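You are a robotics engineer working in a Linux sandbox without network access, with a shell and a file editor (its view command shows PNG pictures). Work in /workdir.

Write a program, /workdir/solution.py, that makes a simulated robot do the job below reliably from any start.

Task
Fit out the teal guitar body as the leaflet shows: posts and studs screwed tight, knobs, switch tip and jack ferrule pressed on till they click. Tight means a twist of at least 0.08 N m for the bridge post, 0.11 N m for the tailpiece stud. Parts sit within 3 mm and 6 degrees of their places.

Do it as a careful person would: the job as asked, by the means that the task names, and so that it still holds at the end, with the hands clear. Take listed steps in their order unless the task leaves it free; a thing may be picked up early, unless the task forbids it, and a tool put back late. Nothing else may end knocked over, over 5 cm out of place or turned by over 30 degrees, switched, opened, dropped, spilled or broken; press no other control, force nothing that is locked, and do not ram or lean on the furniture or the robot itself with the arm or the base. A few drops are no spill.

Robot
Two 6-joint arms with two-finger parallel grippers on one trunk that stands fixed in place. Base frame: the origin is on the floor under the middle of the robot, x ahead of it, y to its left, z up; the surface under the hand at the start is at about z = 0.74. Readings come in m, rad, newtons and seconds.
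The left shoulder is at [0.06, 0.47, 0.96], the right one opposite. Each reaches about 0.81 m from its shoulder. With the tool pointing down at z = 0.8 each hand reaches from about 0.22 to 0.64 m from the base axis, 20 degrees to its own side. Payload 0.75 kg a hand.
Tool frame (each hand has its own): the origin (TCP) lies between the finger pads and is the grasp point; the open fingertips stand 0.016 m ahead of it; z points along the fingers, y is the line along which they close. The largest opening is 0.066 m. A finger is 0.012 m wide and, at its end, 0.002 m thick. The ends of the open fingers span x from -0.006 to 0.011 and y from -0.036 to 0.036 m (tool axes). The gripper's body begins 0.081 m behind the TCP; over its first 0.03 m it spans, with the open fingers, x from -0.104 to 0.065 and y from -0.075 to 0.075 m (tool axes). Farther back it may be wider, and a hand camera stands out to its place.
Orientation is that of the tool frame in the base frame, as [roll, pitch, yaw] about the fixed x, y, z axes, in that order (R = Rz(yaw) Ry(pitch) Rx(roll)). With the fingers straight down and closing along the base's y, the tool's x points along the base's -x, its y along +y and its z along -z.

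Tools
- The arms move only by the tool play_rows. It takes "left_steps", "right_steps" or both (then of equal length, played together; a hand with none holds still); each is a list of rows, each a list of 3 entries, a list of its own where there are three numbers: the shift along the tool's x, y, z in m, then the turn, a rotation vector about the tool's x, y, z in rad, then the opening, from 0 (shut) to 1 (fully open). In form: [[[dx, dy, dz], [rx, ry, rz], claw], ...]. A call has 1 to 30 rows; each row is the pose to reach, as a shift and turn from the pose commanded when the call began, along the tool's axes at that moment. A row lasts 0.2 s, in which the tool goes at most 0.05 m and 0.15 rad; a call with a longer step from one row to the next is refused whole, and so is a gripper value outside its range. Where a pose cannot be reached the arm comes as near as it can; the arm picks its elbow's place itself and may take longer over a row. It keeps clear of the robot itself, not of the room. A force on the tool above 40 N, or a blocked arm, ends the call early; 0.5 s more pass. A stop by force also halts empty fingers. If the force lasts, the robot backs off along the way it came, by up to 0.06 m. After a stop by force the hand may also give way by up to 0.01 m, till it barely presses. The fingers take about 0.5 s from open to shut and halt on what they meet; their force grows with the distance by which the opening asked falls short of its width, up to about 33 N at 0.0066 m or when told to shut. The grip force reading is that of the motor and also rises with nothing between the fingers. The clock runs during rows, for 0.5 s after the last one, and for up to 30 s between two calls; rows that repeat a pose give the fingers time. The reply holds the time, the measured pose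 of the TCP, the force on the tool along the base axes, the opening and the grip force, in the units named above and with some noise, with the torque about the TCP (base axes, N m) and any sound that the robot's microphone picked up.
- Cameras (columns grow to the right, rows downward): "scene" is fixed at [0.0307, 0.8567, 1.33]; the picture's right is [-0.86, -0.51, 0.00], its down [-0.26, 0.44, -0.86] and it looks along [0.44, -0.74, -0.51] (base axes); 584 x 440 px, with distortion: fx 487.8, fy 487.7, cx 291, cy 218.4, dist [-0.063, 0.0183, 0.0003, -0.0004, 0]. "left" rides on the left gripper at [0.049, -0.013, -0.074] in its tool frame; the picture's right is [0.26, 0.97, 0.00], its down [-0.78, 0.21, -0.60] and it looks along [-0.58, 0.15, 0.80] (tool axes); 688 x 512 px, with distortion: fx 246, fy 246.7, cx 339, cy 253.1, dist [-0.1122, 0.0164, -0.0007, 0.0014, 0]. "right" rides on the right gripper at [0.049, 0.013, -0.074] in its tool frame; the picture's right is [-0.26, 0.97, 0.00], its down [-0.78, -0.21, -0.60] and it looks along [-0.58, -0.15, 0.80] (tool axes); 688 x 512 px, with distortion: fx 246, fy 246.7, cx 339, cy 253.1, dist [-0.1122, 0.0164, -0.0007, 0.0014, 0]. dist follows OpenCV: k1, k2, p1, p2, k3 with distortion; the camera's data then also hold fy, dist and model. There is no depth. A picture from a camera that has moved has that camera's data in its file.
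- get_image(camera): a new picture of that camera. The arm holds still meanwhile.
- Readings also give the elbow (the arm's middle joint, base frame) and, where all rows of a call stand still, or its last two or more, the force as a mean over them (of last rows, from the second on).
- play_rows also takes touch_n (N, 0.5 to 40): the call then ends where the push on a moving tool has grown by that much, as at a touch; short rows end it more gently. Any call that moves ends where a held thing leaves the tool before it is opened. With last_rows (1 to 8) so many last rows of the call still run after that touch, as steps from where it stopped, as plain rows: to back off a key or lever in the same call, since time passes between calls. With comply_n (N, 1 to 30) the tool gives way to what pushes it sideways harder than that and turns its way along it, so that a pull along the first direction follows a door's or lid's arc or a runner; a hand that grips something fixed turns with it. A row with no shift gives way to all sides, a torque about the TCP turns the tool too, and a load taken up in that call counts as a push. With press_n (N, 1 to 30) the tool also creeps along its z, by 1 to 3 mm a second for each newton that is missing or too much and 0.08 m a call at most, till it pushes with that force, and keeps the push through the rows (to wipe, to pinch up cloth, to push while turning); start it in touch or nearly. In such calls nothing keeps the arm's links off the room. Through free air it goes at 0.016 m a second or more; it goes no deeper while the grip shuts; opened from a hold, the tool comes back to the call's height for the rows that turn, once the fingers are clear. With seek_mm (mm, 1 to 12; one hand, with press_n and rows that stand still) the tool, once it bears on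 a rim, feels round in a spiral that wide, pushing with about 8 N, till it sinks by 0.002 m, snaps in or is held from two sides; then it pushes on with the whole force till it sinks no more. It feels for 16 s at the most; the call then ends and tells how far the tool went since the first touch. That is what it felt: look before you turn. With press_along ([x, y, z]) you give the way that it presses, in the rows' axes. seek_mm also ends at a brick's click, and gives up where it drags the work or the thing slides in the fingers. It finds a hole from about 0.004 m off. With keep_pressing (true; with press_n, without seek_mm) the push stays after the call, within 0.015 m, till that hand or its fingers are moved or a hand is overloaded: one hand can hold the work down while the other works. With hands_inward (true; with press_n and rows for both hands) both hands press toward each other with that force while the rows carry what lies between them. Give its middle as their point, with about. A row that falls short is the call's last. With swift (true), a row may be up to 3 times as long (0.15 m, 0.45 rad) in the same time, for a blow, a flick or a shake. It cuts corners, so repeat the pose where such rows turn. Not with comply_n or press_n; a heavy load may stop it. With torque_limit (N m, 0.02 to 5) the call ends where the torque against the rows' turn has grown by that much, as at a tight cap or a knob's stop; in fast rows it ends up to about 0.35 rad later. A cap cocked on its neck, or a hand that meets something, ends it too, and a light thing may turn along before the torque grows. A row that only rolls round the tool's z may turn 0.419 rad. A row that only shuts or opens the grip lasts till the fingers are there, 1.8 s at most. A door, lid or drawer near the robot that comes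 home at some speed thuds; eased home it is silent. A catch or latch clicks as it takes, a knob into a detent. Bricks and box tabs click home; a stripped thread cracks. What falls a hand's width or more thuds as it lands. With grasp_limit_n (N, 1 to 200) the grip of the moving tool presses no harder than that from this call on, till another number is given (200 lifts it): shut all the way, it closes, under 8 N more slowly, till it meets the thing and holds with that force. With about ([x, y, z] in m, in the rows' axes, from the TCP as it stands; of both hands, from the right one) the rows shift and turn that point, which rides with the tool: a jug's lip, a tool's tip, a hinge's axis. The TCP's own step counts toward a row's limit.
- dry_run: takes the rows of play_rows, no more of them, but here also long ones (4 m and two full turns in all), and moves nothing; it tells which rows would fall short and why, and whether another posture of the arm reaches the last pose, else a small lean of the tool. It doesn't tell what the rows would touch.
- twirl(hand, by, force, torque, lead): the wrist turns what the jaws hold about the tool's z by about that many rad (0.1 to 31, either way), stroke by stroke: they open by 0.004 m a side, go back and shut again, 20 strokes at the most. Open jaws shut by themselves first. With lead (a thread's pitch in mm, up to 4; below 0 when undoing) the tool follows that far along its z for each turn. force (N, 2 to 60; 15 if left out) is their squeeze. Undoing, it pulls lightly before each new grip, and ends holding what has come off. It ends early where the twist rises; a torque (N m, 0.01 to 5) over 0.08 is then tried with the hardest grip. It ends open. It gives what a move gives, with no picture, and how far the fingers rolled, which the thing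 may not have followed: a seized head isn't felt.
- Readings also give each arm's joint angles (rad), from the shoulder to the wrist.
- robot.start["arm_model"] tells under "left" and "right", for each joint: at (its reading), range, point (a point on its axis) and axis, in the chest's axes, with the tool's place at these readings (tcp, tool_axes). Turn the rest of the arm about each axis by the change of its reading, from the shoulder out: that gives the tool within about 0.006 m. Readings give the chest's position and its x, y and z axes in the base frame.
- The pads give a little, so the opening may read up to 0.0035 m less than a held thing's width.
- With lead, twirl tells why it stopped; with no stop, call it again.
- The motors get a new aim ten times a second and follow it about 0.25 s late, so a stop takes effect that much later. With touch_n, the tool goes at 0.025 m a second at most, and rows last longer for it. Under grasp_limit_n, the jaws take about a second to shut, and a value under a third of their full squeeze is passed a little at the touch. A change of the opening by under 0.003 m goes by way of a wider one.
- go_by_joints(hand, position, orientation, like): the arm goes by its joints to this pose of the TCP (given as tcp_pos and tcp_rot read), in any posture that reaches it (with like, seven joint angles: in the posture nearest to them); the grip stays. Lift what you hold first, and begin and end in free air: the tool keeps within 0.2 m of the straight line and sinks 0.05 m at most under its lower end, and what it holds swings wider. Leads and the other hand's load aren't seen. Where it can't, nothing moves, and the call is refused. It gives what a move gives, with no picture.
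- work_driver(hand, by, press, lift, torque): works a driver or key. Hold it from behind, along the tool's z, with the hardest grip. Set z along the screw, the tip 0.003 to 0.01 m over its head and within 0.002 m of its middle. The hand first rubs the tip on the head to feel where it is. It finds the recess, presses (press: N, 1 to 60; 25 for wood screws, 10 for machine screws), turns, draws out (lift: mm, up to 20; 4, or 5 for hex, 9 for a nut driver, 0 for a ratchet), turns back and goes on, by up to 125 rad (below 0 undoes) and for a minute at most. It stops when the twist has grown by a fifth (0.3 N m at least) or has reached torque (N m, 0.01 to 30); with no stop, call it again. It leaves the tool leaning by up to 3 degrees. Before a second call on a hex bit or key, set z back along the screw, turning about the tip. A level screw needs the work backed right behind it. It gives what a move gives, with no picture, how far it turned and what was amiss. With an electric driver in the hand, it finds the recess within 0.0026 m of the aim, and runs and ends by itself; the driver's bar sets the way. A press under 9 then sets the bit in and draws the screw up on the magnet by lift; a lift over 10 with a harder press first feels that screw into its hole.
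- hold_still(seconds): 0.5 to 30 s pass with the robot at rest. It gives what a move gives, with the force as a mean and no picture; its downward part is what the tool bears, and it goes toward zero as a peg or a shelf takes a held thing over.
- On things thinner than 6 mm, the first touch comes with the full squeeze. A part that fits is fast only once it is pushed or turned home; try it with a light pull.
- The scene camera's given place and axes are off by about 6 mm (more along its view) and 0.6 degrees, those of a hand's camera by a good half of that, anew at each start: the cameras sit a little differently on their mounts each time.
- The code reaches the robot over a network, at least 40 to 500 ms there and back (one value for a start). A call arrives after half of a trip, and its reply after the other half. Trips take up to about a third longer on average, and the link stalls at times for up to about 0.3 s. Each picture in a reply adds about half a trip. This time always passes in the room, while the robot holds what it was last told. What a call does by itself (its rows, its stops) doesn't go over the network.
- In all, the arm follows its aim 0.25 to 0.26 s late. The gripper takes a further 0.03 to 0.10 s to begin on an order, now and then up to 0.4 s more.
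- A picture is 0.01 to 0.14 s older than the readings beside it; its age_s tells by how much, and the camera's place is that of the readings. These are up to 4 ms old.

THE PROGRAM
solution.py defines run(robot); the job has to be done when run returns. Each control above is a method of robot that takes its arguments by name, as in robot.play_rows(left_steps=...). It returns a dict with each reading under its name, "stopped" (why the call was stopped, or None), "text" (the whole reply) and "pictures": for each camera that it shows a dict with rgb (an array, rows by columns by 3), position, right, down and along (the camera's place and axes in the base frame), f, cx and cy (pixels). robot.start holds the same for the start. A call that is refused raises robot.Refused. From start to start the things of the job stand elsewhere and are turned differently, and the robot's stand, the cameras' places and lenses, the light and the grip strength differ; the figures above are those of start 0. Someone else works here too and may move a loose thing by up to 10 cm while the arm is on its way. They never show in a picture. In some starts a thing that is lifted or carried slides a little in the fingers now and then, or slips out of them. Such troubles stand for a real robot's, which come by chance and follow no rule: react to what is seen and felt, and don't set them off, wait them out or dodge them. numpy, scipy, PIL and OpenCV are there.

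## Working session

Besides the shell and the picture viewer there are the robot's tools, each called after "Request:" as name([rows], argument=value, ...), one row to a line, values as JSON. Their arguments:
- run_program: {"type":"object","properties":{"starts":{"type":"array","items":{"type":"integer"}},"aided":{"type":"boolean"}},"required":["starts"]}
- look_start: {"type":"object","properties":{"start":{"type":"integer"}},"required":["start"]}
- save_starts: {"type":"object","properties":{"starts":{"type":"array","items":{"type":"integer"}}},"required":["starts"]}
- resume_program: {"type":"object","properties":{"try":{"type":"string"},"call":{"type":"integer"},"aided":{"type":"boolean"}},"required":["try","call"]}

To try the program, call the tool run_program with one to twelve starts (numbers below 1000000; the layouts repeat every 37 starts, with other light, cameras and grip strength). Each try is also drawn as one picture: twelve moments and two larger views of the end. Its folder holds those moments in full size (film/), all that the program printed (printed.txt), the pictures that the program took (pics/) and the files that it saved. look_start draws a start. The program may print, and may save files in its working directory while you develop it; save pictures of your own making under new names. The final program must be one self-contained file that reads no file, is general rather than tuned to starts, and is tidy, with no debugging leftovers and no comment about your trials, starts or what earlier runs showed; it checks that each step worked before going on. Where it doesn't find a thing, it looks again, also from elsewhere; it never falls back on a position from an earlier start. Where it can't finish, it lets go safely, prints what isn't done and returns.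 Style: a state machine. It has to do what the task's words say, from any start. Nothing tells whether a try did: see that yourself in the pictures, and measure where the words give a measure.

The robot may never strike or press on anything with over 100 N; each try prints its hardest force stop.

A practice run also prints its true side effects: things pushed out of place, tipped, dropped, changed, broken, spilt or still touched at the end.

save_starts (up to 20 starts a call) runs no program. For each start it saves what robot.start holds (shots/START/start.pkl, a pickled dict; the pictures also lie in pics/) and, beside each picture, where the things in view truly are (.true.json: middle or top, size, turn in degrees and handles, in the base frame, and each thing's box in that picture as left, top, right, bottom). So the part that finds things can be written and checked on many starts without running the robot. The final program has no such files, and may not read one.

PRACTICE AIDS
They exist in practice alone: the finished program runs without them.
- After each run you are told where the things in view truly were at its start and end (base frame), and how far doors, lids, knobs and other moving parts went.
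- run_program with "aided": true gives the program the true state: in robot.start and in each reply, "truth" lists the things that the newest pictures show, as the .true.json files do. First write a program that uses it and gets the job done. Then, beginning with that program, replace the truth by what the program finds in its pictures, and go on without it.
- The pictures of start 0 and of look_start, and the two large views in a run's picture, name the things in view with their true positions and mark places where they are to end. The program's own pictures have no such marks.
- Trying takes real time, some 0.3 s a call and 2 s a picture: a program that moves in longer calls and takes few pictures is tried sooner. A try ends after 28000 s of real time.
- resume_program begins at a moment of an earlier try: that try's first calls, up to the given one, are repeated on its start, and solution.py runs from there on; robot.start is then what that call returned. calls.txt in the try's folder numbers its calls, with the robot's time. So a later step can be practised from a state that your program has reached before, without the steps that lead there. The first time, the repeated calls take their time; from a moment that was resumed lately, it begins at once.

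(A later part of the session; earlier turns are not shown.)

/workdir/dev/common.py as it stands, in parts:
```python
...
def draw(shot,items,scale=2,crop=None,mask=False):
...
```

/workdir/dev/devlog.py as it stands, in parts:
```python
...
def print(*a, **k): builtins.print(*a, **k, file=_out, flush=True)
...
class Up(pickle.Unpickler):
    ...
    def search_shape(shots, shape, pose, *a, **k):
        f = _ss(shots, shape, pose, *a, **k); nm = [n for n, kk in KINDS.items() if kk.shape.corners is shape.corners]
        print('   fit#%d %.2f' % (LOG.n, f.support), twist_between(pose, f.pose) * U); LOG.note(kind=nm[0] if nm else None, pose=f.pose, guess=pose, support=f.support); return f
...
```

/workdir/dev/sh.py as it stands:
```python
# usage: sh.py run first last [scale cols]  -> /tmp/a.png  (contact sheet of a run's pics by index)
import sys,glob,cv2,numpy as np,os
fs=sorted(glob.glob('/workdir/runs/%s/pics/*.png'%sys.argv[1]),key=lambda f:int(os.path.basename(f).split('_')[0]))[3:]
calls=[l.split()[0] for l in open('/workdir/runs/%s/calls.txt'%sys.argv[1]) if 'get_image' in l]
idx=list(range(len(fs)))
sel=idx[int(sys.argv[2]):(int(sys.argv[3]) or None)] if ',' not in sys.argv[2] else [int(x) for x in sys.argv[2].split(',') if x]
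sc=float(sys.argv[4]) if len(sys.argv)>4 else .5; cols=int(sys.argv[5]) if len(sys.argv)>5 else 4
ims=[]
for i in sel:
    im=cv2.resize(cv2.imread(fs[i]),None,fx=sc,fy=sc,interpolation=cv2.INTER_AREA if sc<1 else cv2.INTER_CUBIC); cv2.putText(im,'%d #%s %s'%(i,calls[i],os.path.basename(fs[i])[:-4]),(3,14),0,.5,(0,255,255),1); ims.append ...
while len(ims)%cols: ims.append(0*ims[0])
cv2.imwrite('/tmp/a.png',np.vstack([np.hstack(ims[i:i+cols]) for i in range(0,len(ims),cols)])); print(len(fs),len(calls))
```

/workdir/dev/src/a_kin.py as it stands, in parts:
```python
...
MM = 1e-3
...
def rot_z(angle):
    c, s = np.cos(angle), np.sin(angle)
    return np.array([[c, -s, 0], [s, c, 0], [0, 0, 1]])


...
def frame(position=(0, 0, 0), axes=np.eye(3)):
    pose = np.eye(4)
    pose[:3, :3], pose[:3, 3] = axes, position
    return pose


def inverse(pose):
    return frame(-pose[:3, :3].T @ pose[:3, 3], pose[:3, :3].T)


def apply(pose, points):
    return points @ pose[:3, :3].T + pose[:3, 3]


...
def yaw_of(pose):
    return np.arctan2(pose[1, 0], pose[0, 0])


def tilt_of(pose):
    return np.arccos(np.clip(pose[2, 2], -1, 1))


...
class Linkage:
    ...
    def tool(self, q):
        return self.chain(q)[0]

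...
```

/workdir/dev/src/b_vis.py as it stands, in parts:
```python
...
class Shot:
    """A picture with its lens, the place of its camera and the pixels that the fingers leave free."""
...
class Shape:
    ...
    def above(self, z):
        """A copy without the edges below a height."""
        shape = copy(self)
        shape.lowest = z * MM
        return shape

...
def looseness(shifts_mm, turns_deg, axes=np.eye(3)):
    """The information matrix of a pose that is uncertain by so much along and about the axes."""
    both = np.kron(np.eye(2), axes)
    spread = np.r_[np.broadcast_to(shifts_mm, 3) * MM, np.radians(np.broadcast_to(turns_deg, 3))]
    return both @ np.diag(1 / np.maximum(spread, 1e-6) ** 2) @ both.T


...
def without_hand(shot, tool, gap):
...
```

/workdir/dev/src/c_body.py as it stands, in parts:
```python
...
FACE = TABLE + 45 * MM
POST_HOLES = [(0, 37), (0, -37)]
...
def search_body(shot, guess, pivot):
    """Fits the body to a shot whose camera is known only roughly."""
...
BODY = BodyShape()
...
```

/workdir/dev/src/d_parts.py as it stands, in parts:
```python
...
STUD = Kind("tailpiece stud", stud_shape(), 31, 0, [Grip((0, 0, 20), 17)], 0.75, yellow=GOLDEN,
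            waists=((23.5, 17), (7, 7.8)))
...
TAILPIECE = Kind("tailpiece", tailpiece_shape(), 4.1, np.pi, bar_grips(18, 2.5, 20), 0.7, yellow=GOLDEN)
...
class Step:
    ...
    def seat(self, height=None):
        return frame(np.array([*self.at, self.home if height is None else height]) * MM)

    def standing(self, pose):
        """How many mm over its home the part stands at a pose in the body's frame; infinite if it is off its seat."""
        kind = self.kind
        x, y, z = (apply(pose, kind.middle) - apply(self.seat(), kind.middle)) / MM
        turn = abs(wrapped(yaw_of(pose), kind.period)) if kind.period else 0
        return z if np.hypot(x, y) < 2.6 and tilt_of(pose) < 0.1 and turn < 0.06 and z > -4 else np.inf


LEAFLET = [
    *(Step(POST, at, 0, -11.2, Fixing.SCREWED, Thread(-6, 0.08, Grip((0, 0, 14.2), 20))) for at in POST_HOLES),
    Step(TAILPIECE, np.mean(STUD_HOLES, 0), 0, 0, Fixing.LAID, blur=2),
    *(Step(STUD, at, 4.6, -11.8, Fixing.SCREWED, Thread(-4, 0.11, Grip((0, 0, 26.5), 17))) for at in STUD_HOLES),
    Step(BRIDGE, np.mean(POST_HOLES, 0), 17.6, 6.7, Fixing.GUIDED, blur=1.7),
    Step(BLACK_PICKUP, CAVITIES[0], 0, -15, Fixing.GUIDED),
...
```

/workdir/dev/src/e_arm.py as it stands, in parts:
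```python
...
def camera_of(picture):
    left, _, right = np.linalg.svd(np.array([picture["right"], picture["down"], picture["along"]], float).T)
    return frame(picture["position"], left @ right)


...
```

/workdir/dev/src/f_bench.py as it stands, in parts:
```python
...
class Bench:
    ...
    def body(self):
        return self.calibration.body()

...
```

```bash
cd /workdir/dev; python3 - <<'E'
import cv2,numpy as np,glob,os
ims=[]
for s in (34,35,36,301,402,503,604,705,806):
    fs=sorted(glob.glob(f'/workdir/runs/038_start{s}/pics/*.png'),key=lambda f:int(os.path.basename(f).split('_')[0]))
    print(s,len(fs))
    im=cv2.imread(f'/workdir/runs/038_start{s}/film.png')[600:,40:600]
    cv2.putText(im,str(s),(20,18),0,.7,(0,0,255),2); ims.append(im)
cv2.imwrite('/tmp/c.png',cv2.resize(np.vstack([np.hstack(ims[i:i+3]) for i in range(0,9,3)]),None,fx=1.15,fy=1.15,interpolation=cv2.INTER_CUBIC))
E
python3 sh.py 038_start200 106 230 0.25 11; sed -n 1,75p src/b_vis.py; grep -n "def look" -A14 src/e_arm.py; grep -n "def rise" -A10 src/e_arm.py;  grep -n "def travel" -A40 src/e_arm.py; cat src/g_plan.py
```

```text
34 138
35 135
36 141
301 120
402 135
503 132
604 121
705 164
806 139
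230 230
# ---------------------------------------------------------------- pictures and edges

# A picture's channels are brightness, red against green, and yellow against blue. An edge may name
# the change of colour that is met on crossing it to its left (into a counter-clockwise loop).
CHANNELS = np.array([[1 / 3, 1 / 3, 1 / 3], [1, -1, 0], [0.5, 0.5, -1]], np.float32)
ANY, DARKER, BRIGHTER = np.zeros(3), np.array([-1.0, 0, 0]), np.array([1.0, 0, 0])
TEALER = np.array([-0.3, -0.8, -0.52])


class Shot:
    """A picture with its lens, the place of its camera and the pixels that the fingers leave free."""

    def __init__(self, picture):
        self.rgb = np.ascontiguousarray(picture["rgb"], np.uint8)
        self.image = self.rgb.astype(np.float32) @ CHANNELS.T
        self.focal = np.array([picture["f"], picture.get("fy", picture["f"])], float)
        self.centre = np.array([picture["cx"], picture["cy"]], float)
        self.lens = np.array(picture.get("dist", np.zeros(5)), float)
        self.free = np.pad(np.ones(np.subtract(self.rgb.shape[:2], 6), np.uint8), 3)
        self.camera = np.eye(4)

    def without(self, clouds, border=3):
        """A copy in which the pixels behind some convex clouds of points count as hidden."""
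        shot = copy(self)
        shot.free = self.free.copy()
        for points in clouds:
            hull = cv2.convexHull(np.clip(self.project(points), -3000, 3000).round().astype(np.int32))
            cv2.fillConvexPoly(shot.free, hull, 0)
            cv2.polylines(shot.free, [hull], True, 0, 2 * border)
        return shot

    def pixels(self, local):
        """Projects points that are given in the camera's frame."""
        depth = np.maximum(local[..., 2], MM)
        x, y = local[..., 0] / depth, local[..., 1] / depth
        r = np.minimum(x * x + y * y, 6)
        k1, k2, p1, p2, k3 = self.lens
        gain = 1 + r * (k1 + r * (k2 + r * k3))
        u, v = np.clip(x, -3, 3), np.clip(y, -3, 3)
        return np.stack([x * gain + 2 * p1 * u * v + p2 * (r + 2 * u * u),
                         y * gain + p1 * (r + 2 * v * v) + 2 * p2 * u * v], -1) * self.focal + self.centre

    def project(self, points):
        return self.pixels((points - self.camera[:3, 3]) @ self.camera[:3, :3])

    def shows(self, pixels):
        return sample(self.free, pixels, cv2.INTER_NEAREST) > 0

    def contour(self, points, tangents):
        """Pixels of edge points, their unit normals, and the length in pixels that each stands for."""
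        pixels = self.project(points)
        along = (self.project(points + 0.1 * tangents) - pixels) * 10
        length = norm(along, axis=-1) + 1e-9
        return pixels, np.stack([along[..., 1], -along[..., 0]], -1) / length[..., None], length

    def find_edges(self, pixels, normals, changes, reach):
        """For each pixel the offset along its normal to the likeliest edge, and that edge's strength."""
        offsets = np.arange(-reach - 2, reach + 2.01, 0.5)
        across = pixels[:, None] + normals[:, None] * offsets[:, None]
        along = np.c_[-normals[:, 1], normals[:, 0]][:, None]
        profile = sum(sample(self.image, across + k * along, cv2.INTER_CUBIC) for k in (-1, 0, 1)) / 3
        slope = 2 * gaussian_filter1d(profile, 1.2, axis=1, order=1)
        signed = np.maximum((slope * changes[:, None]).sum(2), 0)
        strength = np.where(changes.any(1)[:, None], signed, norm(slope, axis=2))
        before, here, after = strength[:, :-2], strength[:, 1:-1], strength[:, 2:]
        offsets = offsets[1:-1]
        nearness = np.exp(-0.8 * (offsets / reach) ** 2) * (abs(offsets) <= reach)
        score = np.sqrt(here) * (here >= before) * (here > after) * nearness
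        best = np.arange(len(pixels)), score.argmax(1)
        a, b, c = before[best], here[best], after[best]
        fraction = np.clip(0.5 * (a - c) / (a - 2 * b + c - 1e-6), -0.5, 0.5)
        return offsets[best[1]] + 0.5 * fraction, b * (score[best] > 0)


def sample(image, pixels, method=cv2.INTER_LINEAR):
72:    def look(self):
73-        shot, pose = self.picture(), self.pose
74-        shot.camera = pose @ self.mount
75-        return without_hand(shot, pose, self.gap)
76-
77-    def find_mount(self):
78-        """Finds the camera's place on the hand from the outline of the open fingers."""
79-        shot = self.picture()
80-        shot.camera = self.mount
81-        fit = fit_shape([shot], finger_shape(self.gap), np.eye(4), looseness(5, 0.22),
82-                        (30, 20, 12, 7, 4, 2, 1.5), self.mount[:3, 3])
83-        if fit.support > 0.85:
84-            self.mount = inverse(fit.pose) @ self.mount
85-        return fit.support > 0.85
86-
126:    def rise(self, by, step=12 * MM, way=UP):
127-        """Takes up the shoulder's slack and goes up."""
128-        return self.slide(*(self.aim(shifted(self.pose, way * height), sinking=-1) for height in (0, by)), step=step)
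129-
130-    def jump(self, command):
131-        """Sets the command outright. Rows only ever add to it, and after a stop it is not known exactly."""
132-        q, s = self.linkage.joints(command), -self.side
133-        try:
134-            done = not self.call("go_by_joints", hand=self.name, position=command[:3, 3].tolist(),
135-                                 orientation=Rotation.from_matrix(command[:3, :3]).as_euler("xyz").tolist(),
136-                                 like=[s * q[0], q[1], 0.0, q[2], s * q[3], q[4], s * q[5]])["stopped"]
166:    def travel(self, goal, relief, points, margin):
167-        """Goes up, across and down to a pose, so that the tool's points clear the relief by a margin."""
168-        start, shares = self.pose, np.linspace(0, 1, 81)
169-        first, last = self.linkage.joints(start), self.linkage.joints(goal)
170-        path = np.array([self.linkage.tool(first + share * (last - first)) for share in shares])
171-        path[:, :3, 3] = start[:3, 3] + shares[:, None] * (goal - start)[:3, 3]
172-        turn = max(norm(twist_between(a, b)[3:]) for a, b in zip(path, path[1:]))
173-        stride = int(np.clip(min(0.135 / (turn + 1e-6), 80 * 36 * MM / (norm((goal - start)[:3, 3]) + 1e-6)), 1, 80))
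174-        path[:, 2, 3] += np.maximum(0, relief.overlap(points, path) + margin)
175-        path[-1, 2, 3] = max(path[-1, 2, 3], goal[2, 3] + 12 * MM)
176-        path[:, 2, 3] = maximum_filter1d(path[:, 2, 3], 4 * stride + 1)
177-        rising = [self.aim(pose, sinking=-1) for pose in (start, path[0], path[0]) if (path[0] - start)[2, 3] > 5 * MM]
178-        across = [self.aim(pose, sinking=0) for pose in path[::-stride][::-1]]
179-        sinking = [self.aim(shifted(goal, UP * height)) for height in np.array([60, 35, 18, 7, 0]) * MM
180-                   if height <= path[-1, 2, 3] - goal[2, 3] + 1e-6]
181-        return self.slide(*rising, *across, self.aim(path[-1], sinking=-0.5), *sinking, step=45 * MM)
182-
183-
184-def camera_of(picture):
185-    left, _, right = np.linalg.svd(np.array([picture["right"], picture["down"], picture["along"]], float).T)
186-    return frame(picture["position"], left @ right)
187-
188-
189-# ---------------------------------------------------------------- room for the hands
190-
191-class Relief:
192-    """The height of everything on the table, as a raster, and widened by several margins."""
193-
194-    LOW, CELL, SIZE = np.array([0.0, -0.9]), 1.5 * MM, (700, 1200)
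195-    MARGINS = {1: 30.0, 2: 1.5, 4: 0.4, 7: 0.15}    # cells, and the cost of coming that near
196-
197-    def __init__(self):
198-        self.heights = np.full(self.SIZE, TABLE, np.float32)
199-        self.fill(rectangle((0.348, 1.32)), 0.846)      # the robot's own stand
200-
201-    def cells(self, points):
202-        cells = ((points[..., :2] - self.LOW) / self.CELL).round().astype(np.int32)
203-        return np.clip(cells, 0, np.subtract(self.SIZE, 1))
204-
205-    def fill(self, outline, height):
206-        cv2.fillPoly(self.heights, [np.ascontiguousarray(self.cells(outline)[:, ::-1], np.int32)], float(height))
# ---------------------------------------------------------------- the way of a part to its seat

SPARE = 11 * MM     # by how much the fingers open beyond a part's width


@dataclass
class Grasp:
    tool: np.ndarray    # the tool's pose in the part's frame
    width: float
    opening: float
    cost: float = 0.0
    seats: bool = False
    give: np.ndarray = field(default_factory=frame)     # how the shutting fingers move the part, in the tool's frame


def grasp_on(kind, grip, pitch, roll, skew):
    """The tool leans about the line on which it closes by the pitch, and across it by the roll.

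    A bar that is taken with a skew turns square to the pads as they shut.
    """
    axes = rot_z(grip.heading) @ rot_x(roll) @ rot_y(pitch) @ DOWN
    along_pad = FINGER_OFFSET - (kind.height < 4 * MM) * np.clip(20 * axes[2, 0], -3, 3) * MM
    depth = (5.5 if kind.waists else 3) * MM
    tool = frame((np.array(grip.point) + 3 * UP) * MM, axes) @ frame((-along_pad, 0, depth - FINGERTIP))
    span = (grip.width + 20 * abs(np.sin(skew))) / np.cos(skew) * MM
    half = min(FULL_GAP, span + SPARE) / 2
    lowest = apply(tool, PAD_END + list(product((-4.9 * MM, 4.9 * MM), (-half, half), [0])))[:, 2].min()
    lift = (min(grip.point[2], 3) if roll else grip.point[2]) * MM - lowest
    if kind.waists:
        lift = min(lift, (kind.face - 4) * MM - apply(tool, PAD_END)[2])
    tool = shifted(tool, UP * lift)
    bite = kind.height - apply(tool, PAD_END)[2] - abs(np.sin(roll)) * grip.width * MM / 2
    hopeless = roll and bite < 3 * MM or span > FULL_GAP - 6 * MM
    cost = np.inf if hopeless else grip.cost + 1.5 * bool(roll or skew) + 12 * (roll ** 2 + skew ** 2)
    seats = grip.seats and not (roll or skew) and (abs(pitch) < 0.65 or bool(kind.waists))
    skewed = twisted(tool, np.eye(6)[5] * skew, apply(tool, PAD_END - 10 * MM * UP))
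    return Grasp(skewed, grip.width * MM, 2 * half, cost, seats, inverse(tool) @ skewed)


def grasps_on(kind):
    slant = np.radians(11) * (kind.period == np.pi)
    rolls, skews = (np.unique(slant * np.arange(-count, count + 1)) for count in (2, 5))
    choices = product(kind.grips, np.radians(np.arange(-48, 49, 4)), rolls, skews)
    return [grasp for grasp in (grasp_on(kind, *choice) for choice in choices) if grasp.cost < np.inf]


def rescue_grasps(kind):
    """Grasps from all sides, for a part that has fallen over or is hemmed in."""
    middle = kind.middle[2] / MM
    # How many mm deep and aside the fingertips come down, their turn about the part's axis, and what that costs.
    ways = ((4, 0, 0, 1), (1.5, 0, 0, 4), (2.5, -4, 0, 5), (2.5, 4, 0, 5),
            (-1, 0, 0, 14), (-1, 0, -0.09, 15), (-1, 0, 0.09, 15))
    for grip, pitch, (depth, aside, turn, cost) in product(kind.grips, np.radians(np.arange(0, 360, 8)), ways):
        pinches = [(*waist, 0) for waist in kind.waists or [(middle, grip.width)]] + [(middle, 2 * middle, np.pi / 2)]
        for rank, (height, width, side) in enumerate(pinches):
            axes = rot_z(grip.heading + turn) @ rot_x(side) @ rot_y(pitch) @ DOWN
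            tool = frame(np.array([*grip.point[:2], height]) * MM, axes) @ frame(depth * MM * UP - PAD_END)
            if (depth > 0 or not rank) and not kind.shape.holds(apply(tool, hand_points(width * MM)), -1.6).any():
                give = frame((0, -aside * MM, 0))
                yield Grasp(tool @ give, width * MM, width * MM + SPARE, cost + grip.cost + 3 * rank, give=give)


def release(kind, grasp):
    """The pose on a floor in which a part is let go: as upright as the hand allows, unless it would topple back."""
    tool = grasp.tool
    if lean_of(tool) < np.pi / 4:
        return np.eye(4)
    axis, corners = np.cross(UP, tool[:3, 2] + 1e-6), kind.shape.corners
    angles = lean_of(tool) + np.radians(np.arange(-45, 46, 3))
    turns = Rotation.from_rotvec(np.outer(angles, axis / norm(axis))).as_matrix()
    energies = -((corners - kind.filling.mean(0)) @ turns[:, 2].T).min(0)
    axes = turns[np.argmax(np.diff(energies, append=1) > 0)]
    lowest = (np.r_[corners, apply(tool, hand_points(grasp.opening))] @ axes[2]).min()
    return frame(-axes @ kind.middle * (1, 1, 0) - lowest * UP, axes)


HEADINGS = np.radians(np.arange(0, 360, 15))


@dataclass
class Place:
    """A pose of a part, the cost of setting it down there, and for each heading the further cost if it topples."""
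    pose: np.ndarray
    cost: float = 0.0
    toppling: tuple = (0,) * len(HEADINGS)


class Route:
    """The places where a part can be set down and taken anew, each with the cost of going on from there."""

    REGRASP, HOPELESS = 4.0, 25.0
    # Where to set a part down, on which floor, how many spots to try, and the costs of standing or laying it there.
    STAGES = [((0.37, 0), FACE, 3, 0, 30), ((0.37, 0), TABLE, 2, 3, 30),
              ((0.46, 0.36), TABLE, 2, 1, 5), ((0.46, -0.33), TABLE, 2, 1, 5)]

    def __init__(self, bench, part, step):
        self.bench, self.kind, self.relief = bench, part.kind, bench.relief(but=part)
        self.start, self.seat = Place(part.pose), Place(bench.body @ step.seat())
        self.stages, self.grasps = list(self.find_stages(part)), grasps_on(part.kind)
        seating = [grasp for grasp in self.grasps if grasp.seats]
        at_seat = self.costs(self.seat, seating)
        at_stages = np.array([self.costs(stage, seating) for stage in self.stages])
        retaking = at_stages + [grasp.cost for grasp in seating] + self.REGRASP
        self.onward = np.full(len(self.stages), np.inf)
        for _ in range(3):
            remainder = np.minimum(at_seat, (at_stages + self.onward[:, None, None]).min(0))
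            self.onward = (retaking + remainder).min((1, 2)) + [stage.cost for stage in self.stages]
        if tilt_of(part.pose) > 0.1 or self.costs(self.start, self.grasps).min() > self.HOPELESS:
            self.grasps += rescue_grasps(part.kind)

    def find_stages(self, part):
        """Free level places: in the middle, where both hands reach, and roomy ones at the sides."""
        body, kind = self.bench.body, self.kind
        spots = np.array(list(product(body[0, 3] + np.arange(-0.17, 0.1, 0.008), np.arange(-0.46, 0.46, 0.008), [0])))
        spots[:, 2] = self.bench.floors(spots)
        rough = self.bench.relief(but=part)
        for hollow in BODY.hollows:
            rough.add(apply(body, hollow) + 2 * MM * UP)
        yaws = np.arange(0, kind.period or 0.1, np.pi / 6)
        for yaw, (anchor, floor, count, standing, laying) in product(yaws, self.STAGES):
            poses = np.array([frame(spot, rot_z(yaw)) for spot in spots[spots[:, 2] == floor]])
            poses = poses[rough.depths(kind.cloud * (1, 1, 0), poses)[:, 2] < 0.7 * MM]
            crowding = sum(rough.overlap(around(kind.radius + room, 24), poses) > MM for room in (0, 0.012, 0.024))
            distances = norm((poses[:, :2, 3] - anchor) * (0.6, 1), axis=1)
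            near = poses[np.argsort(distances + 0.1 * abs(anchor[1]) * crowding)]
            for _ in range(count if kind.period else 2 * count):
                yield from (Place(pose, standing, laying + self.righting(pose)) for pose in near[:1])
                near = near[norm(near[:, :2, 3] - near[:1, :2, 3], axis=1) > 30 * MM]

    def righting(self, pose):
        """For each heading, the cost of getting at the top end of a part that has toppled about that way."""
        tool = frame(8 * MM * UP, rot_y(np.pi / 4) @ rot_x(np.pi)) @ frame(-PAD_END)
        tools = np.array([frame(pose[:3, 3], rot_z(heading)) for heading in HEADINGS]) @ tool
        costs = np.min([arm.strain(tools) for arm in self.bench.arms], 0) + self.relief.cost(hand_points(0.03), tools)
        return gaussian_filter1d(np.minimum(costs, self.HOPELESS), 1.5, mode="wrap")

    def ease(self, arm, place, poses, tools, opening):
        """The cost of holding the part at each of an array of poses in the frame of a place."""
        poses = place.pose @ poses
        tools, headings = poses @ tools, np.arctan2(poses[..., 1, 2], poses[..., 0, 2])
        costs = arm.strain(tools) + 6 * lean_of(tools) ** 2 + 40 * tools[..., 2, 1] ** 2 * (not self.kind.period)
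        costs += np.interp(headings, HEADINGS, place.toppling, period=2 * np.pi) * (poses[..., 2, 2] < np.cos(0.15))
        fine = (costs < np.inf) & (lean_of(tools) < 0.95)
        if fine.any():
            costs[fine] += self.relief.cost(hand_points(opening), tools[fine])
        return np.where(fine, costs, np.inf)

    def costs(self, place, grasps, releases=None):
        """For each arm and grasp, the cost of holding the part at a place, or in its pose of release there."""
        poses = self.kind.turns[:, None] @ np.array(releases or [np.eye(4)] * len(grasps))
        tools, openings = np.array([grasp.tool for grasp in grasps]), np.array([grasp.opening for grasp in grasps])
        costs = np.zeros((2, len(grasps)))
        for (n, arm), opening in product(enumerate(self.bench.arms), set(openings)):
            these = openings == opening
            costs[n, these] = self.ease(arm, place, poses[:, these], tools[these], opening).min(0)
        return costs

    def ways_on(self, grasps):
        """For the seat and each stage, for each arm and each grasp, the cost of the whole way by that place."""
        releases = [release(self.kind, grasp) for grasp in grasps]
        tilts = np.array([tilt_of(pose) for pose in releases])
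        return np.array([self.costs(self.seat, grasps) + [0 if grasp.seats else np.inf for grasp in grasps]]
                        + [self.costs(stage, grasps, releases) + onward + 12 * tilts
                           for stage, onward in zip(self.stages, self.onward)])

    def easiest(self, arm, place, grasp, pose=np.eye(4)):
        """The easiest to hold among the part's equal poses in the frame of a place."""
        poses = self.kind.turns @ pose
        return poses[self.ease(arm, place, poses, grasp.tool, grasp.opening).argmin()]

    def first_grasp(self, fumbles):
        """The arm and the grasp to begin with, unlike the tool poses that have failed, and the cost of the way."""
        taking = self.costs(self.start, self.grasps) + [grasp.cost for grasp in self.grasps]
        tools = self.start.pose @ self.kind.turns[:, None] @ np.array([grasp.tool for grasp in self.grasps])
        for fumble in fumbles:
            taking += 8 * np.maximum(0, 1 - norm((tools - fumble) * (2, 2, 2, 70), axis=(2, 3))).max(0)
        order = np.argsort(taking.min(0))
        handy = [n for rank, n in enumerate(order) if rank < 120 or self.grasps[n].seats]
        costs = taking[:, handy] + self.ways_on([self.grasps[n] for n in handy]).min(0)
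        side, best = np.unravel_index(costs.argmin(), costs.shape)
        arm, grasp = self.bench.arms[side], self.grasps[handy[best]]
        return arm, replace(grasp, tool=self.easiest(arm, self.start, grasp) @ grasp.tool), costs.min()

    def nudge(self):
        """For a bar that lies crosswise far out: the arm and the two ends of a push that turns it; else None."""
        kind, (arm, _) = self.kind, self.bench.reach(self.start.pose[:3, 3])
        outward = (self.start.pose[:3, 3] - arm.linkage.shoulder) * (1, 1, 0)
        pose = max(self.start.pose @ kind.turns, key=lambda each: each[:3, 0] @ outward)
        end = np.copysign(26 * MM, pose[:3, 1] @ outward)
        tools = np.array([pose @ frame((x, end, 7 * MM), rot_y(2.2 - 4.1 * (norm(outward) + x)) @ DOWN)
                          for x in (np.array([-14, 22]) - kind.grips[0].width / 2) * MM]) @ frame(-PAD_END)
        costs = arm.strain(tools) + self.relief.cost(hand_points(0), tools)
        crosswise = kind.period == np.pi and tilt_of(pose) < 0.1 and pose[:3, 0] @ outward > 0.65
        return (arm, *tools) if crosswise and costs.max() < self.HOPELESS else None

    def destination(self, arm, hold, seats):
        """The best place to which to bring the part as it is held, and its pose in the frame of that place."""
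        grasp = Grasp(inverse(hold), arm.gap, arm.gap + SPARE, seats=seats)
        best = self.ways_on([grasp])[:, self.bench.arms.index(arm), 0]
        if seats and best[0] <= best.min() + 1:
            return self.seat, self.easiest(arm, self.seat, grasp)
        stage = self.stages[best[1:].argmin()]
        return stage, self.easiest(arm, stage, grasp, release(self.kind, grasp))
```

View /tmp/c.png

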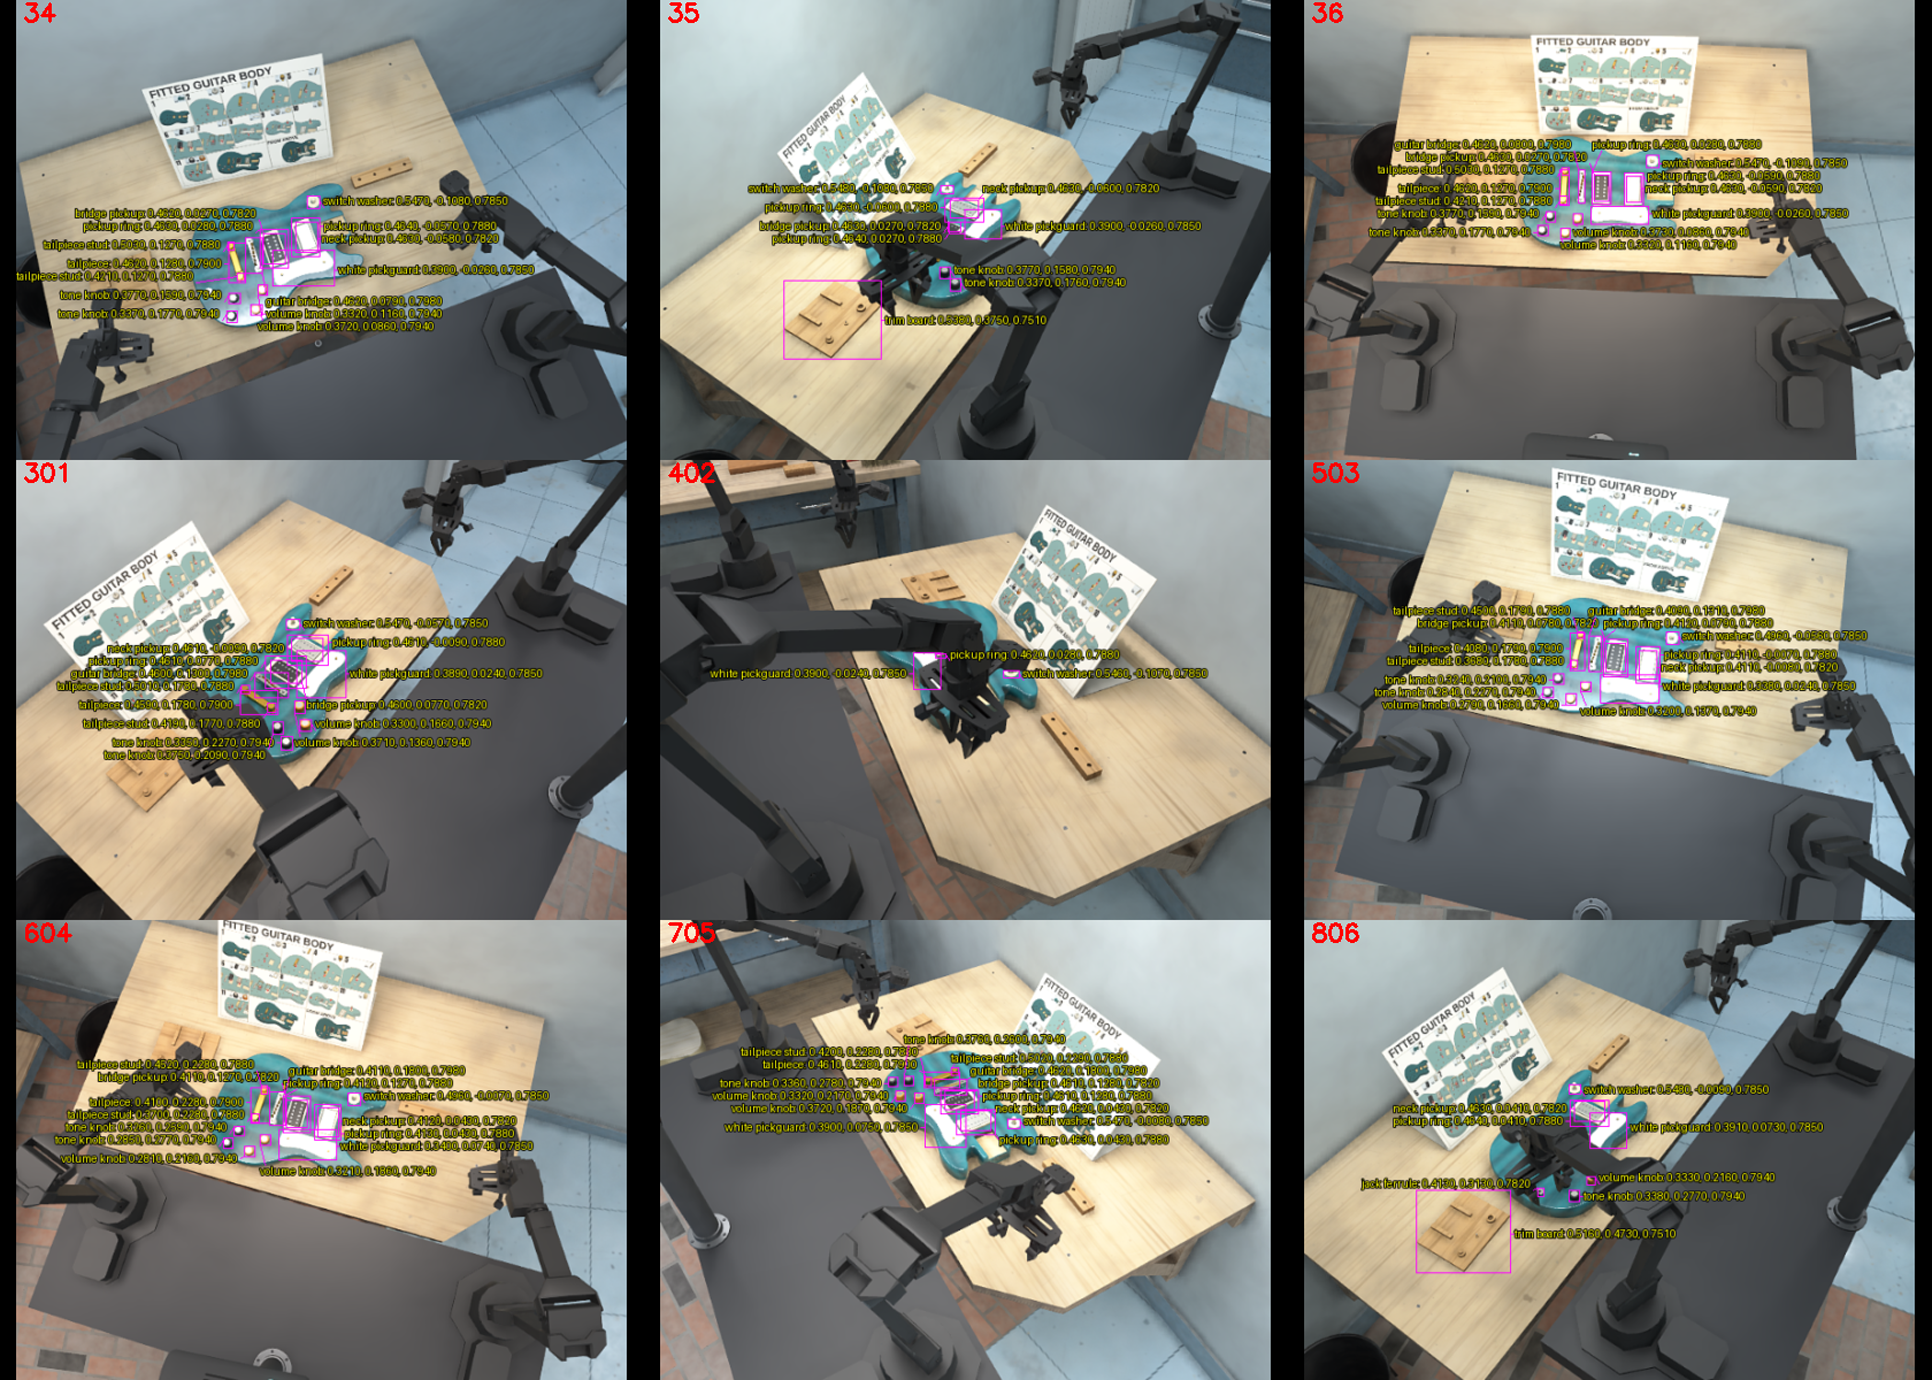

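View /tmp/a.png

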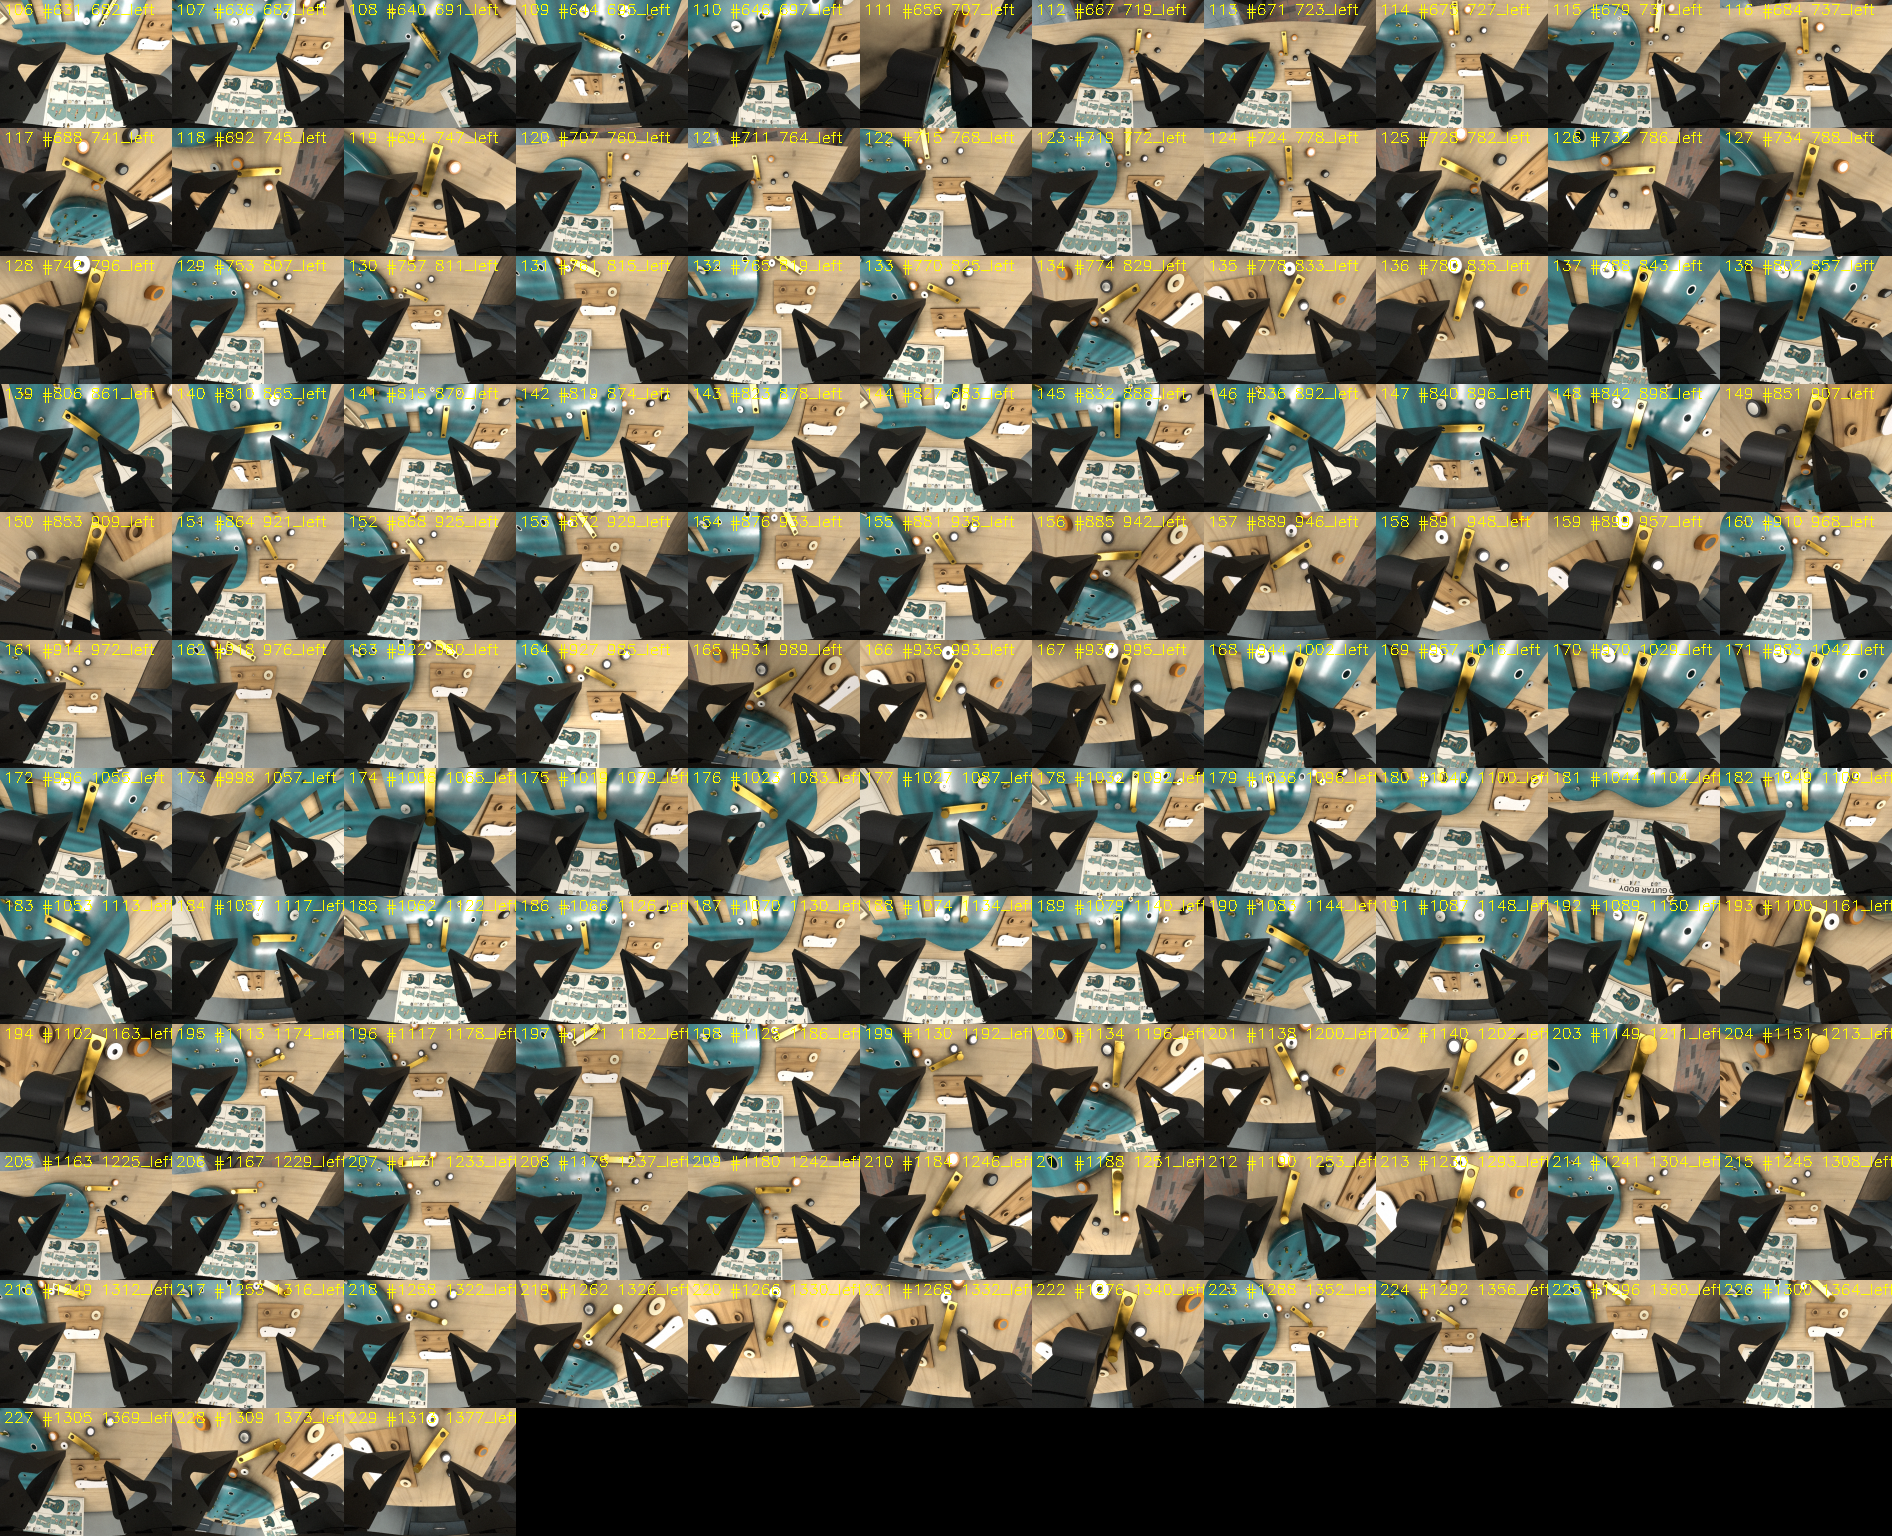

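```bash
cd /workdir/dev; sed -n 1,72p src/e_arm.py | grep -n "mount" ; grep -n "def search_body" -A22 src/c_body.py; grep -n "def without_hand" -A10 src/*.py; grep -n "def search_shape" -A24 src/b_vis.py; cat common.py | head -20; grep -n "^STUD =" -A2 src/d_parts.py;  grep -n "^TAILPIECE =" -A2 src/d_parts.py; grep -n "def tailpiece_shape" -A9 src/d_parts.py
```

```text
19:        self.mount = inverse(self.read()) @ camera_of(readings["pictures"][name])
107:def search_body(shot, guess, pivot):
108-    """Fits the body to a shot whose camera is known only roughly."""
109-    start, best, dice = cover_teal(shot, guess), Fit(guess), np.random.default_rng(0)
110-    for attempt in range(16):
111-        scatter = dice.normal(size=6) * (4 * MM, 4 * MM, 10 * MM, 0.04, 0.04, 0.02) * min(attempt, 1)
112-        rough = fit_shape([shot], BODY, twisted(start, scatter), looseness(20, 6), (16, 16, 12, 9, 6, 6, 4, 3))
113-        fit = fit_shape([shot], BODY, rough.pose, looseness(20, 6), (3, 2, 1.5), pivot)
114-        best = max(best, fit, key=lambda each: each.support)
115-        if best.support > 0.78:
116-            break
117-    return best
118-
119-
120-BODY = BodyShape()
121-
122-
123-# ---------------------------------------------------------------- calibration
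124-
125-class Calibration:
126-    """A Kalman filter over the body's place and the errors of both arms.
127-
128-    An arm's errors are its joints' offsets, the twist of its base, the twist of its hand,
129-    the stretch of its two long links and the give of its forearm.
src/b_vis.py:293:def without_hand(shot, tool, gap):
src/b_vis.py-294-    shares = np.linspace(0, 1, 9)[:, None, None, None]
src/b_vis.py-295-    pieces = [apply(tool, (piece * MM + (FINGER_OFFSET, gap / 2, 0)) * (1, side, 1))
src/b_vis.py-296-              for side in (1, -1) for piece in FINGER_PIECES]
src/b_vis.py-297-    shot = shot.without([(shares * piece[:, None] + (1 - shares) * piece).reshape(-1, 3) for piece in pieces], 2)
src/b_vis.py-298-    shot.free[int(0.88 * len(shot.free)):] = 0
src/b_vis.py-299-    return shot
src/b_vis.py-300-
src/b_vis.py-301-
253:def search_shape(shots, shape, pose, prior, enough, tries=12, pivot=None):
254-    """Fits from the given pose and, until the support is enough, from others that the prior allows."""
255-    best, dice = Fit(pose), np.random.default_rng(0)
256-    scatter = dice.multivariate_normal(np.zeros(6), np.linalg.inv(prior), tries)
257-    for twist in np.r_[np.zeros((1, 6)), scatter]:
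258-        fit = fit_shape(shots, shape, twisted(pose, twist, pivot), prior, (6, 4, 2.5, 1.5, 1.5), pivot)
259-        if fit.support > best.support + 0.02:
260-            best = fit
261-        if best.support > enough:
262-            break
263-    return best
264-
265-
266-def looseness(shifts_mm, turns_deg, axes=np.eye(3)):
267-    """The information matrix of a pose that is uncertain by so much along and about the axes."""
268-    both = np.kron(np.eye(2), axes)
269-    spread = np.r_[np.broadcast_to(shifts_mm, 3) * MM, np.radians(np.broadcast_to(turns_deg, 3))]
270-    return both @ np.diag(1 / np.maximum(spread, 1e-6) ** 2) @ both.T
271-
272-
273-# ---------------------------------------------------------------- the fingers
274-
275-FINGERTIP, FINGER_OFFSET, FULL_GAP = 16 * MM, 3.6 * MM, 66 * MM
276-# Convex pieces of the finger on the +y side, in mm from its pad's tip line.
277-FINGER_PIECES = [np.array(piece, float) for piece in (
import glob
from util import *
for f in sorted(glob.glob('/workdir/dev/src/*.py')): exec(compile(open(f).read(),f,'exec'))
np.set_printoptions(linewidth=200,suppress=True,precision=2)
def read_pose(r,h): return frame(r[h+'_tcp_pos'],Rotation.from_euler('xyz',r[h+'_tcp_rot']).as_matrix())
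def draw(shot,items,scale=2,crop=None,mask=False):
    im=shot.rgb.copy()
    if mask: im[shot.free==0]=im[shot.free==0]//2+np.array([60,0,0],np.uint8)
    x0,y0=0,0
    if crop is not None:
        x0,y0,x1,y1=[int(v) for v in crop]; im=np.pad(im,((400,400),(400,400),(0,0)))[y0+400:y1+400,x0+400:x1+400]
    im=np.ascontiguousarray(cv2.resize(im,None,fx=scale,fy=scale,interpolation=cv2.INTER_CUBIC))
    for k,(shape,pose) in enumerate(items):
        for u,v in visible_edges(shot,shape,pose)[1]:
            cv2.circle(im,(int(round(((u-x0+.5)*scale-.5)*16)),int(round(((v-y0+.5)*scale-.5)*16))),10 if scale>1.5 else 4,[(255,0,0),(0,255,0),(255,0,255),(0,0,255)][k%4],-1,cv2.LINE_AA,4)
    return im
def blank_fingers(S,T,g): S.free=without_hand(S,T,g).free
168:STUD = Kind("tailpiece stud", stud_shape(), 31, 0, [Grip((0, 0, 20), 17)], 0.75, yellow=GOLDEN,
169-            waists=((23.5, 17), (7, 7.8)))
170-FERRULE = Kind("jack ferrule", ferrule_shape(), 20, 0, [Grip((0, 0, 16), 20)], 0.75, yellow=SILVERY,
184:TAILPIECE = Kind("tailpiece", tailpiece_shape(), 4.1, np.pi, bar_grips(18, 2.5, 20), 0.7, yellow=GOLDEN)
185-RACK = Kind("rack", rack_shape(), 20, np.pi, [], 0.7)
186-TRAY = tray_shape()
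91:def tailpiece_shape():
92-    shape = Shape().box((16.8, 101.7), (0, 4.1), weights=(1, 1, 0.7))
93-    shape.box((17.5, 58), (4.1, 9.3), weights=(0.2, 0.3, 0.5)).box((13, 54), (9.3, 11.5), weights=(0, 0, 0))
94-    return shape.circle(4.9, 4.1, (0, 41)).circle(4.9, 4.1, (0, -41))
95-
96-
97-def guard_shape():
98-    outline = [(-72.1, 23.7), (-75.6, 3.6), (-76.9, -6.3), (-76, -12.6), (-72.9, -18.2), (-66.3, -21.5), (-57.1, -21.8),
99-               (-47.1, -19.7), (-37.2, -17.3), (-25.7, -16), (-14.2, -15.5), (-2.8, -16.1), (8.6, -17.4), (20.1, -19.7),
100-               (31.5, -22), (42.9, -23.5), (54.3, -24.1), (64.3, -22.9), (70.3, -20.1), (74.9, -15.6), (77.3, -9.1),
```

```bash
cd /workdir/dev; cat > nolog.py <<'E'
from common import *
import json, os
def files(run): return sorted(glob.glob('/workdir/runs/%s/pics/*.png'%run),key=lambda f:int(os.path.basename(f).split('_')[0]))[3:]
def load(run,i,body,gap):
    f=files(run)[i]; p=json.load(open(f[:-4]+'.json')); p['rgb']=cv2.imread(f)[...,::-1]
    s=1 if 'left' in f else -1
    mount=camera_of(dict(position=[.049,-.013*s,-.074],right=[.26*s,.97,0],down=[-.78,.21*s,-.6],along=[-.58,.15*s,.8]))
    S=Shot(p); S.camera=camera_of(p); tool=S.camera@inverse(mount); S=without_hand(S,tool,gap)
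    fit=search_body(S,body,tool[:3,3])
    if fit.support<.7:
        g=search_shape([S],BODY,body,looseness(8,3),.78,60,tool[:3,3]); fit=max(fit,g,key=lambda x:x.support)
    S.camera=body@inverse(fit.pose)@S.camera; S.sup=fit.support
    return S
def rel(body,step,pose):
    q=inverse(body@step.seat(0))@pose
    return 'base %s mid %s tilt %.1f dir %s'%(q[:3,3]/MM,apply(q,step.kind.middle)/MM,np.degrees(tilt_of(q)),q[:2,2])
E
cat > t30.py <<'E'
from nolog import *
run='038_start200'; b=frame((0,0,FACE),rot_z(-np.pi/2)); b[:2,3]=np.array([.462,.179])-apply(b,np.r_[np.mean(POST_HOLES,0),0]*MM)[:2]
ims=[]
for idx in ((52,53,54),(75,76,77),(175,176,177)):
    S=[load(run,i,b,.043 if k==0 else .043) for k,i in enumerate(idx)]; print(idx,[round(s.sup,2) for s in S])
    st=LEAFLET[3]; pose=b@st.seat(-4); mid=apply(pose,STUD.middle); shape=STUD.shape.above(3.5)
    for n in (1,3):
        for pr,t in ((looseness((.6,.6,1),.7),4),(looseness((2.5,2.5,4),6),25)):
            f=search_shape(S[:n],shape,pose,pr,STUD.support,t,mid); print('  ',n,'%.2f'%f.support,rel(b,st,f.pose),st.standing(inverse(b)@f.pose))
    g=search_shape(S,TAILPIECE.shape,b@LEAFLET[2].seat(),looseness((2,2,.3),(.2,.2,2)),.9,10); print('   tail %.2f'%g.support,rel(b,LEAFLET[2],g.pose),np.degrees(yaw_of(inverse(b)@g.pose)))
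    ims.append(np.hstack([draw(s,[(shape,f.pose),(TAILPIECE.shape,g.pose)],3,(270,110,410,240)) for s in S]))
cv2.imwrite('/tmp/a.png',np.vstack(ims)[...,::-1])
E
time python3 t30.py
```

```text
(52, 53, 54) [np.float64(0.47), np.float64(0.48), np.float64(0.51)]
   1 0.41 base [ 0.89  0.98 -1.68] mid [ 0.96  1.04 13.72] tilt 0.3 dir [0. 0.] 10.122308764069915
   1 0.83 base [ 2.8  -0.75 -9.32] mid [2.01 3.79 5.37] tilt 17.4 dir [-0.05  0.29] inf
   3 0.29 base [ 1.24  1.67 -3.09] mid [ 1.27  1.91 12.31] tilt 0.9 dir [0.   0.02] 8.706984737269499
   3 0.53 base [-0.7  -2.38 -1.03] mid [-0.9  2.4 13.6] tilt 18.1 dir [-0.01  0.31] inf
   tail 0.43 base [-0.44 -1.71 -0.02] mid [-0.44 -1.71  5.73] tilt 0.0 dir [ 0. -0.] 1.294118324289106
(75, 76, 77) [np.float64(0.47), np.float64(0.51), np.float64(0.55)]
   1 0.46 base [ 1.89  1.24 -3.78] mid [ 1.83  1.26 11.62] tilt 0.2 dir [-0.  0.] 8.018624563661099
   1 0.82 base [ 2.77 -3.42 -6.64] mid [2.26 2.27 7.66] tilt 21.8 dir [-0.03  0.37] inf
   3 0.26 base [ 1.13  0.72 -3.58] mid [ 1.21  0.69 11.82] tilt 0.3 dir [ 0. -0.] 8.215405887750261
   3 0.56 base [ 0.12 -3.42 -0.96] mid [-0.01  2.36 13.31] tilt 22.1 dir [-0.01  0.38] inf
   tail 0.30 base [-0.48 -3.15 -0.23] mid [-0.48 -3.17  5.52] tilt 0.2 dir [ 0. -0.] -5.3204313219496475
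(175, 176, 177) [np.float64(0.34), np.float64(0.49), np.float64(0.5)]
   1 0.37 base [-1.59  0.43 -1.86] mid [-1.8   0.67 13.54] tilt 1.2 dir [-0.01  0.02] 9.940866245650552
   1 0.73 base [-0.74 -1.42  2.98] mid [-1.79 -1.41 18.35] tilt 3.9 dir [-0.07  0.  ] 14.748677763835225
   3 0.49 base [-0.21 -0.08 -1.04] mid [ 0.    0.15 14.36] tilt 1.2 dir [0.01 0.02] 10.759780178231772
   3 0.60 base [ 0.12 -3.62 -0.37] mid [ 0.2  -1.42 14.87] tilt 8.2 dir [0.   0.14] inf
   tail 0.25 base [-0.64 -0.07  0.31] mid [-0.63 -0.06  6.06] tilt 0.2 dir [0. 0.] 0.34302858703862776
real	0m56.945s
user	1m4.332s
sys	0m2.977s
```

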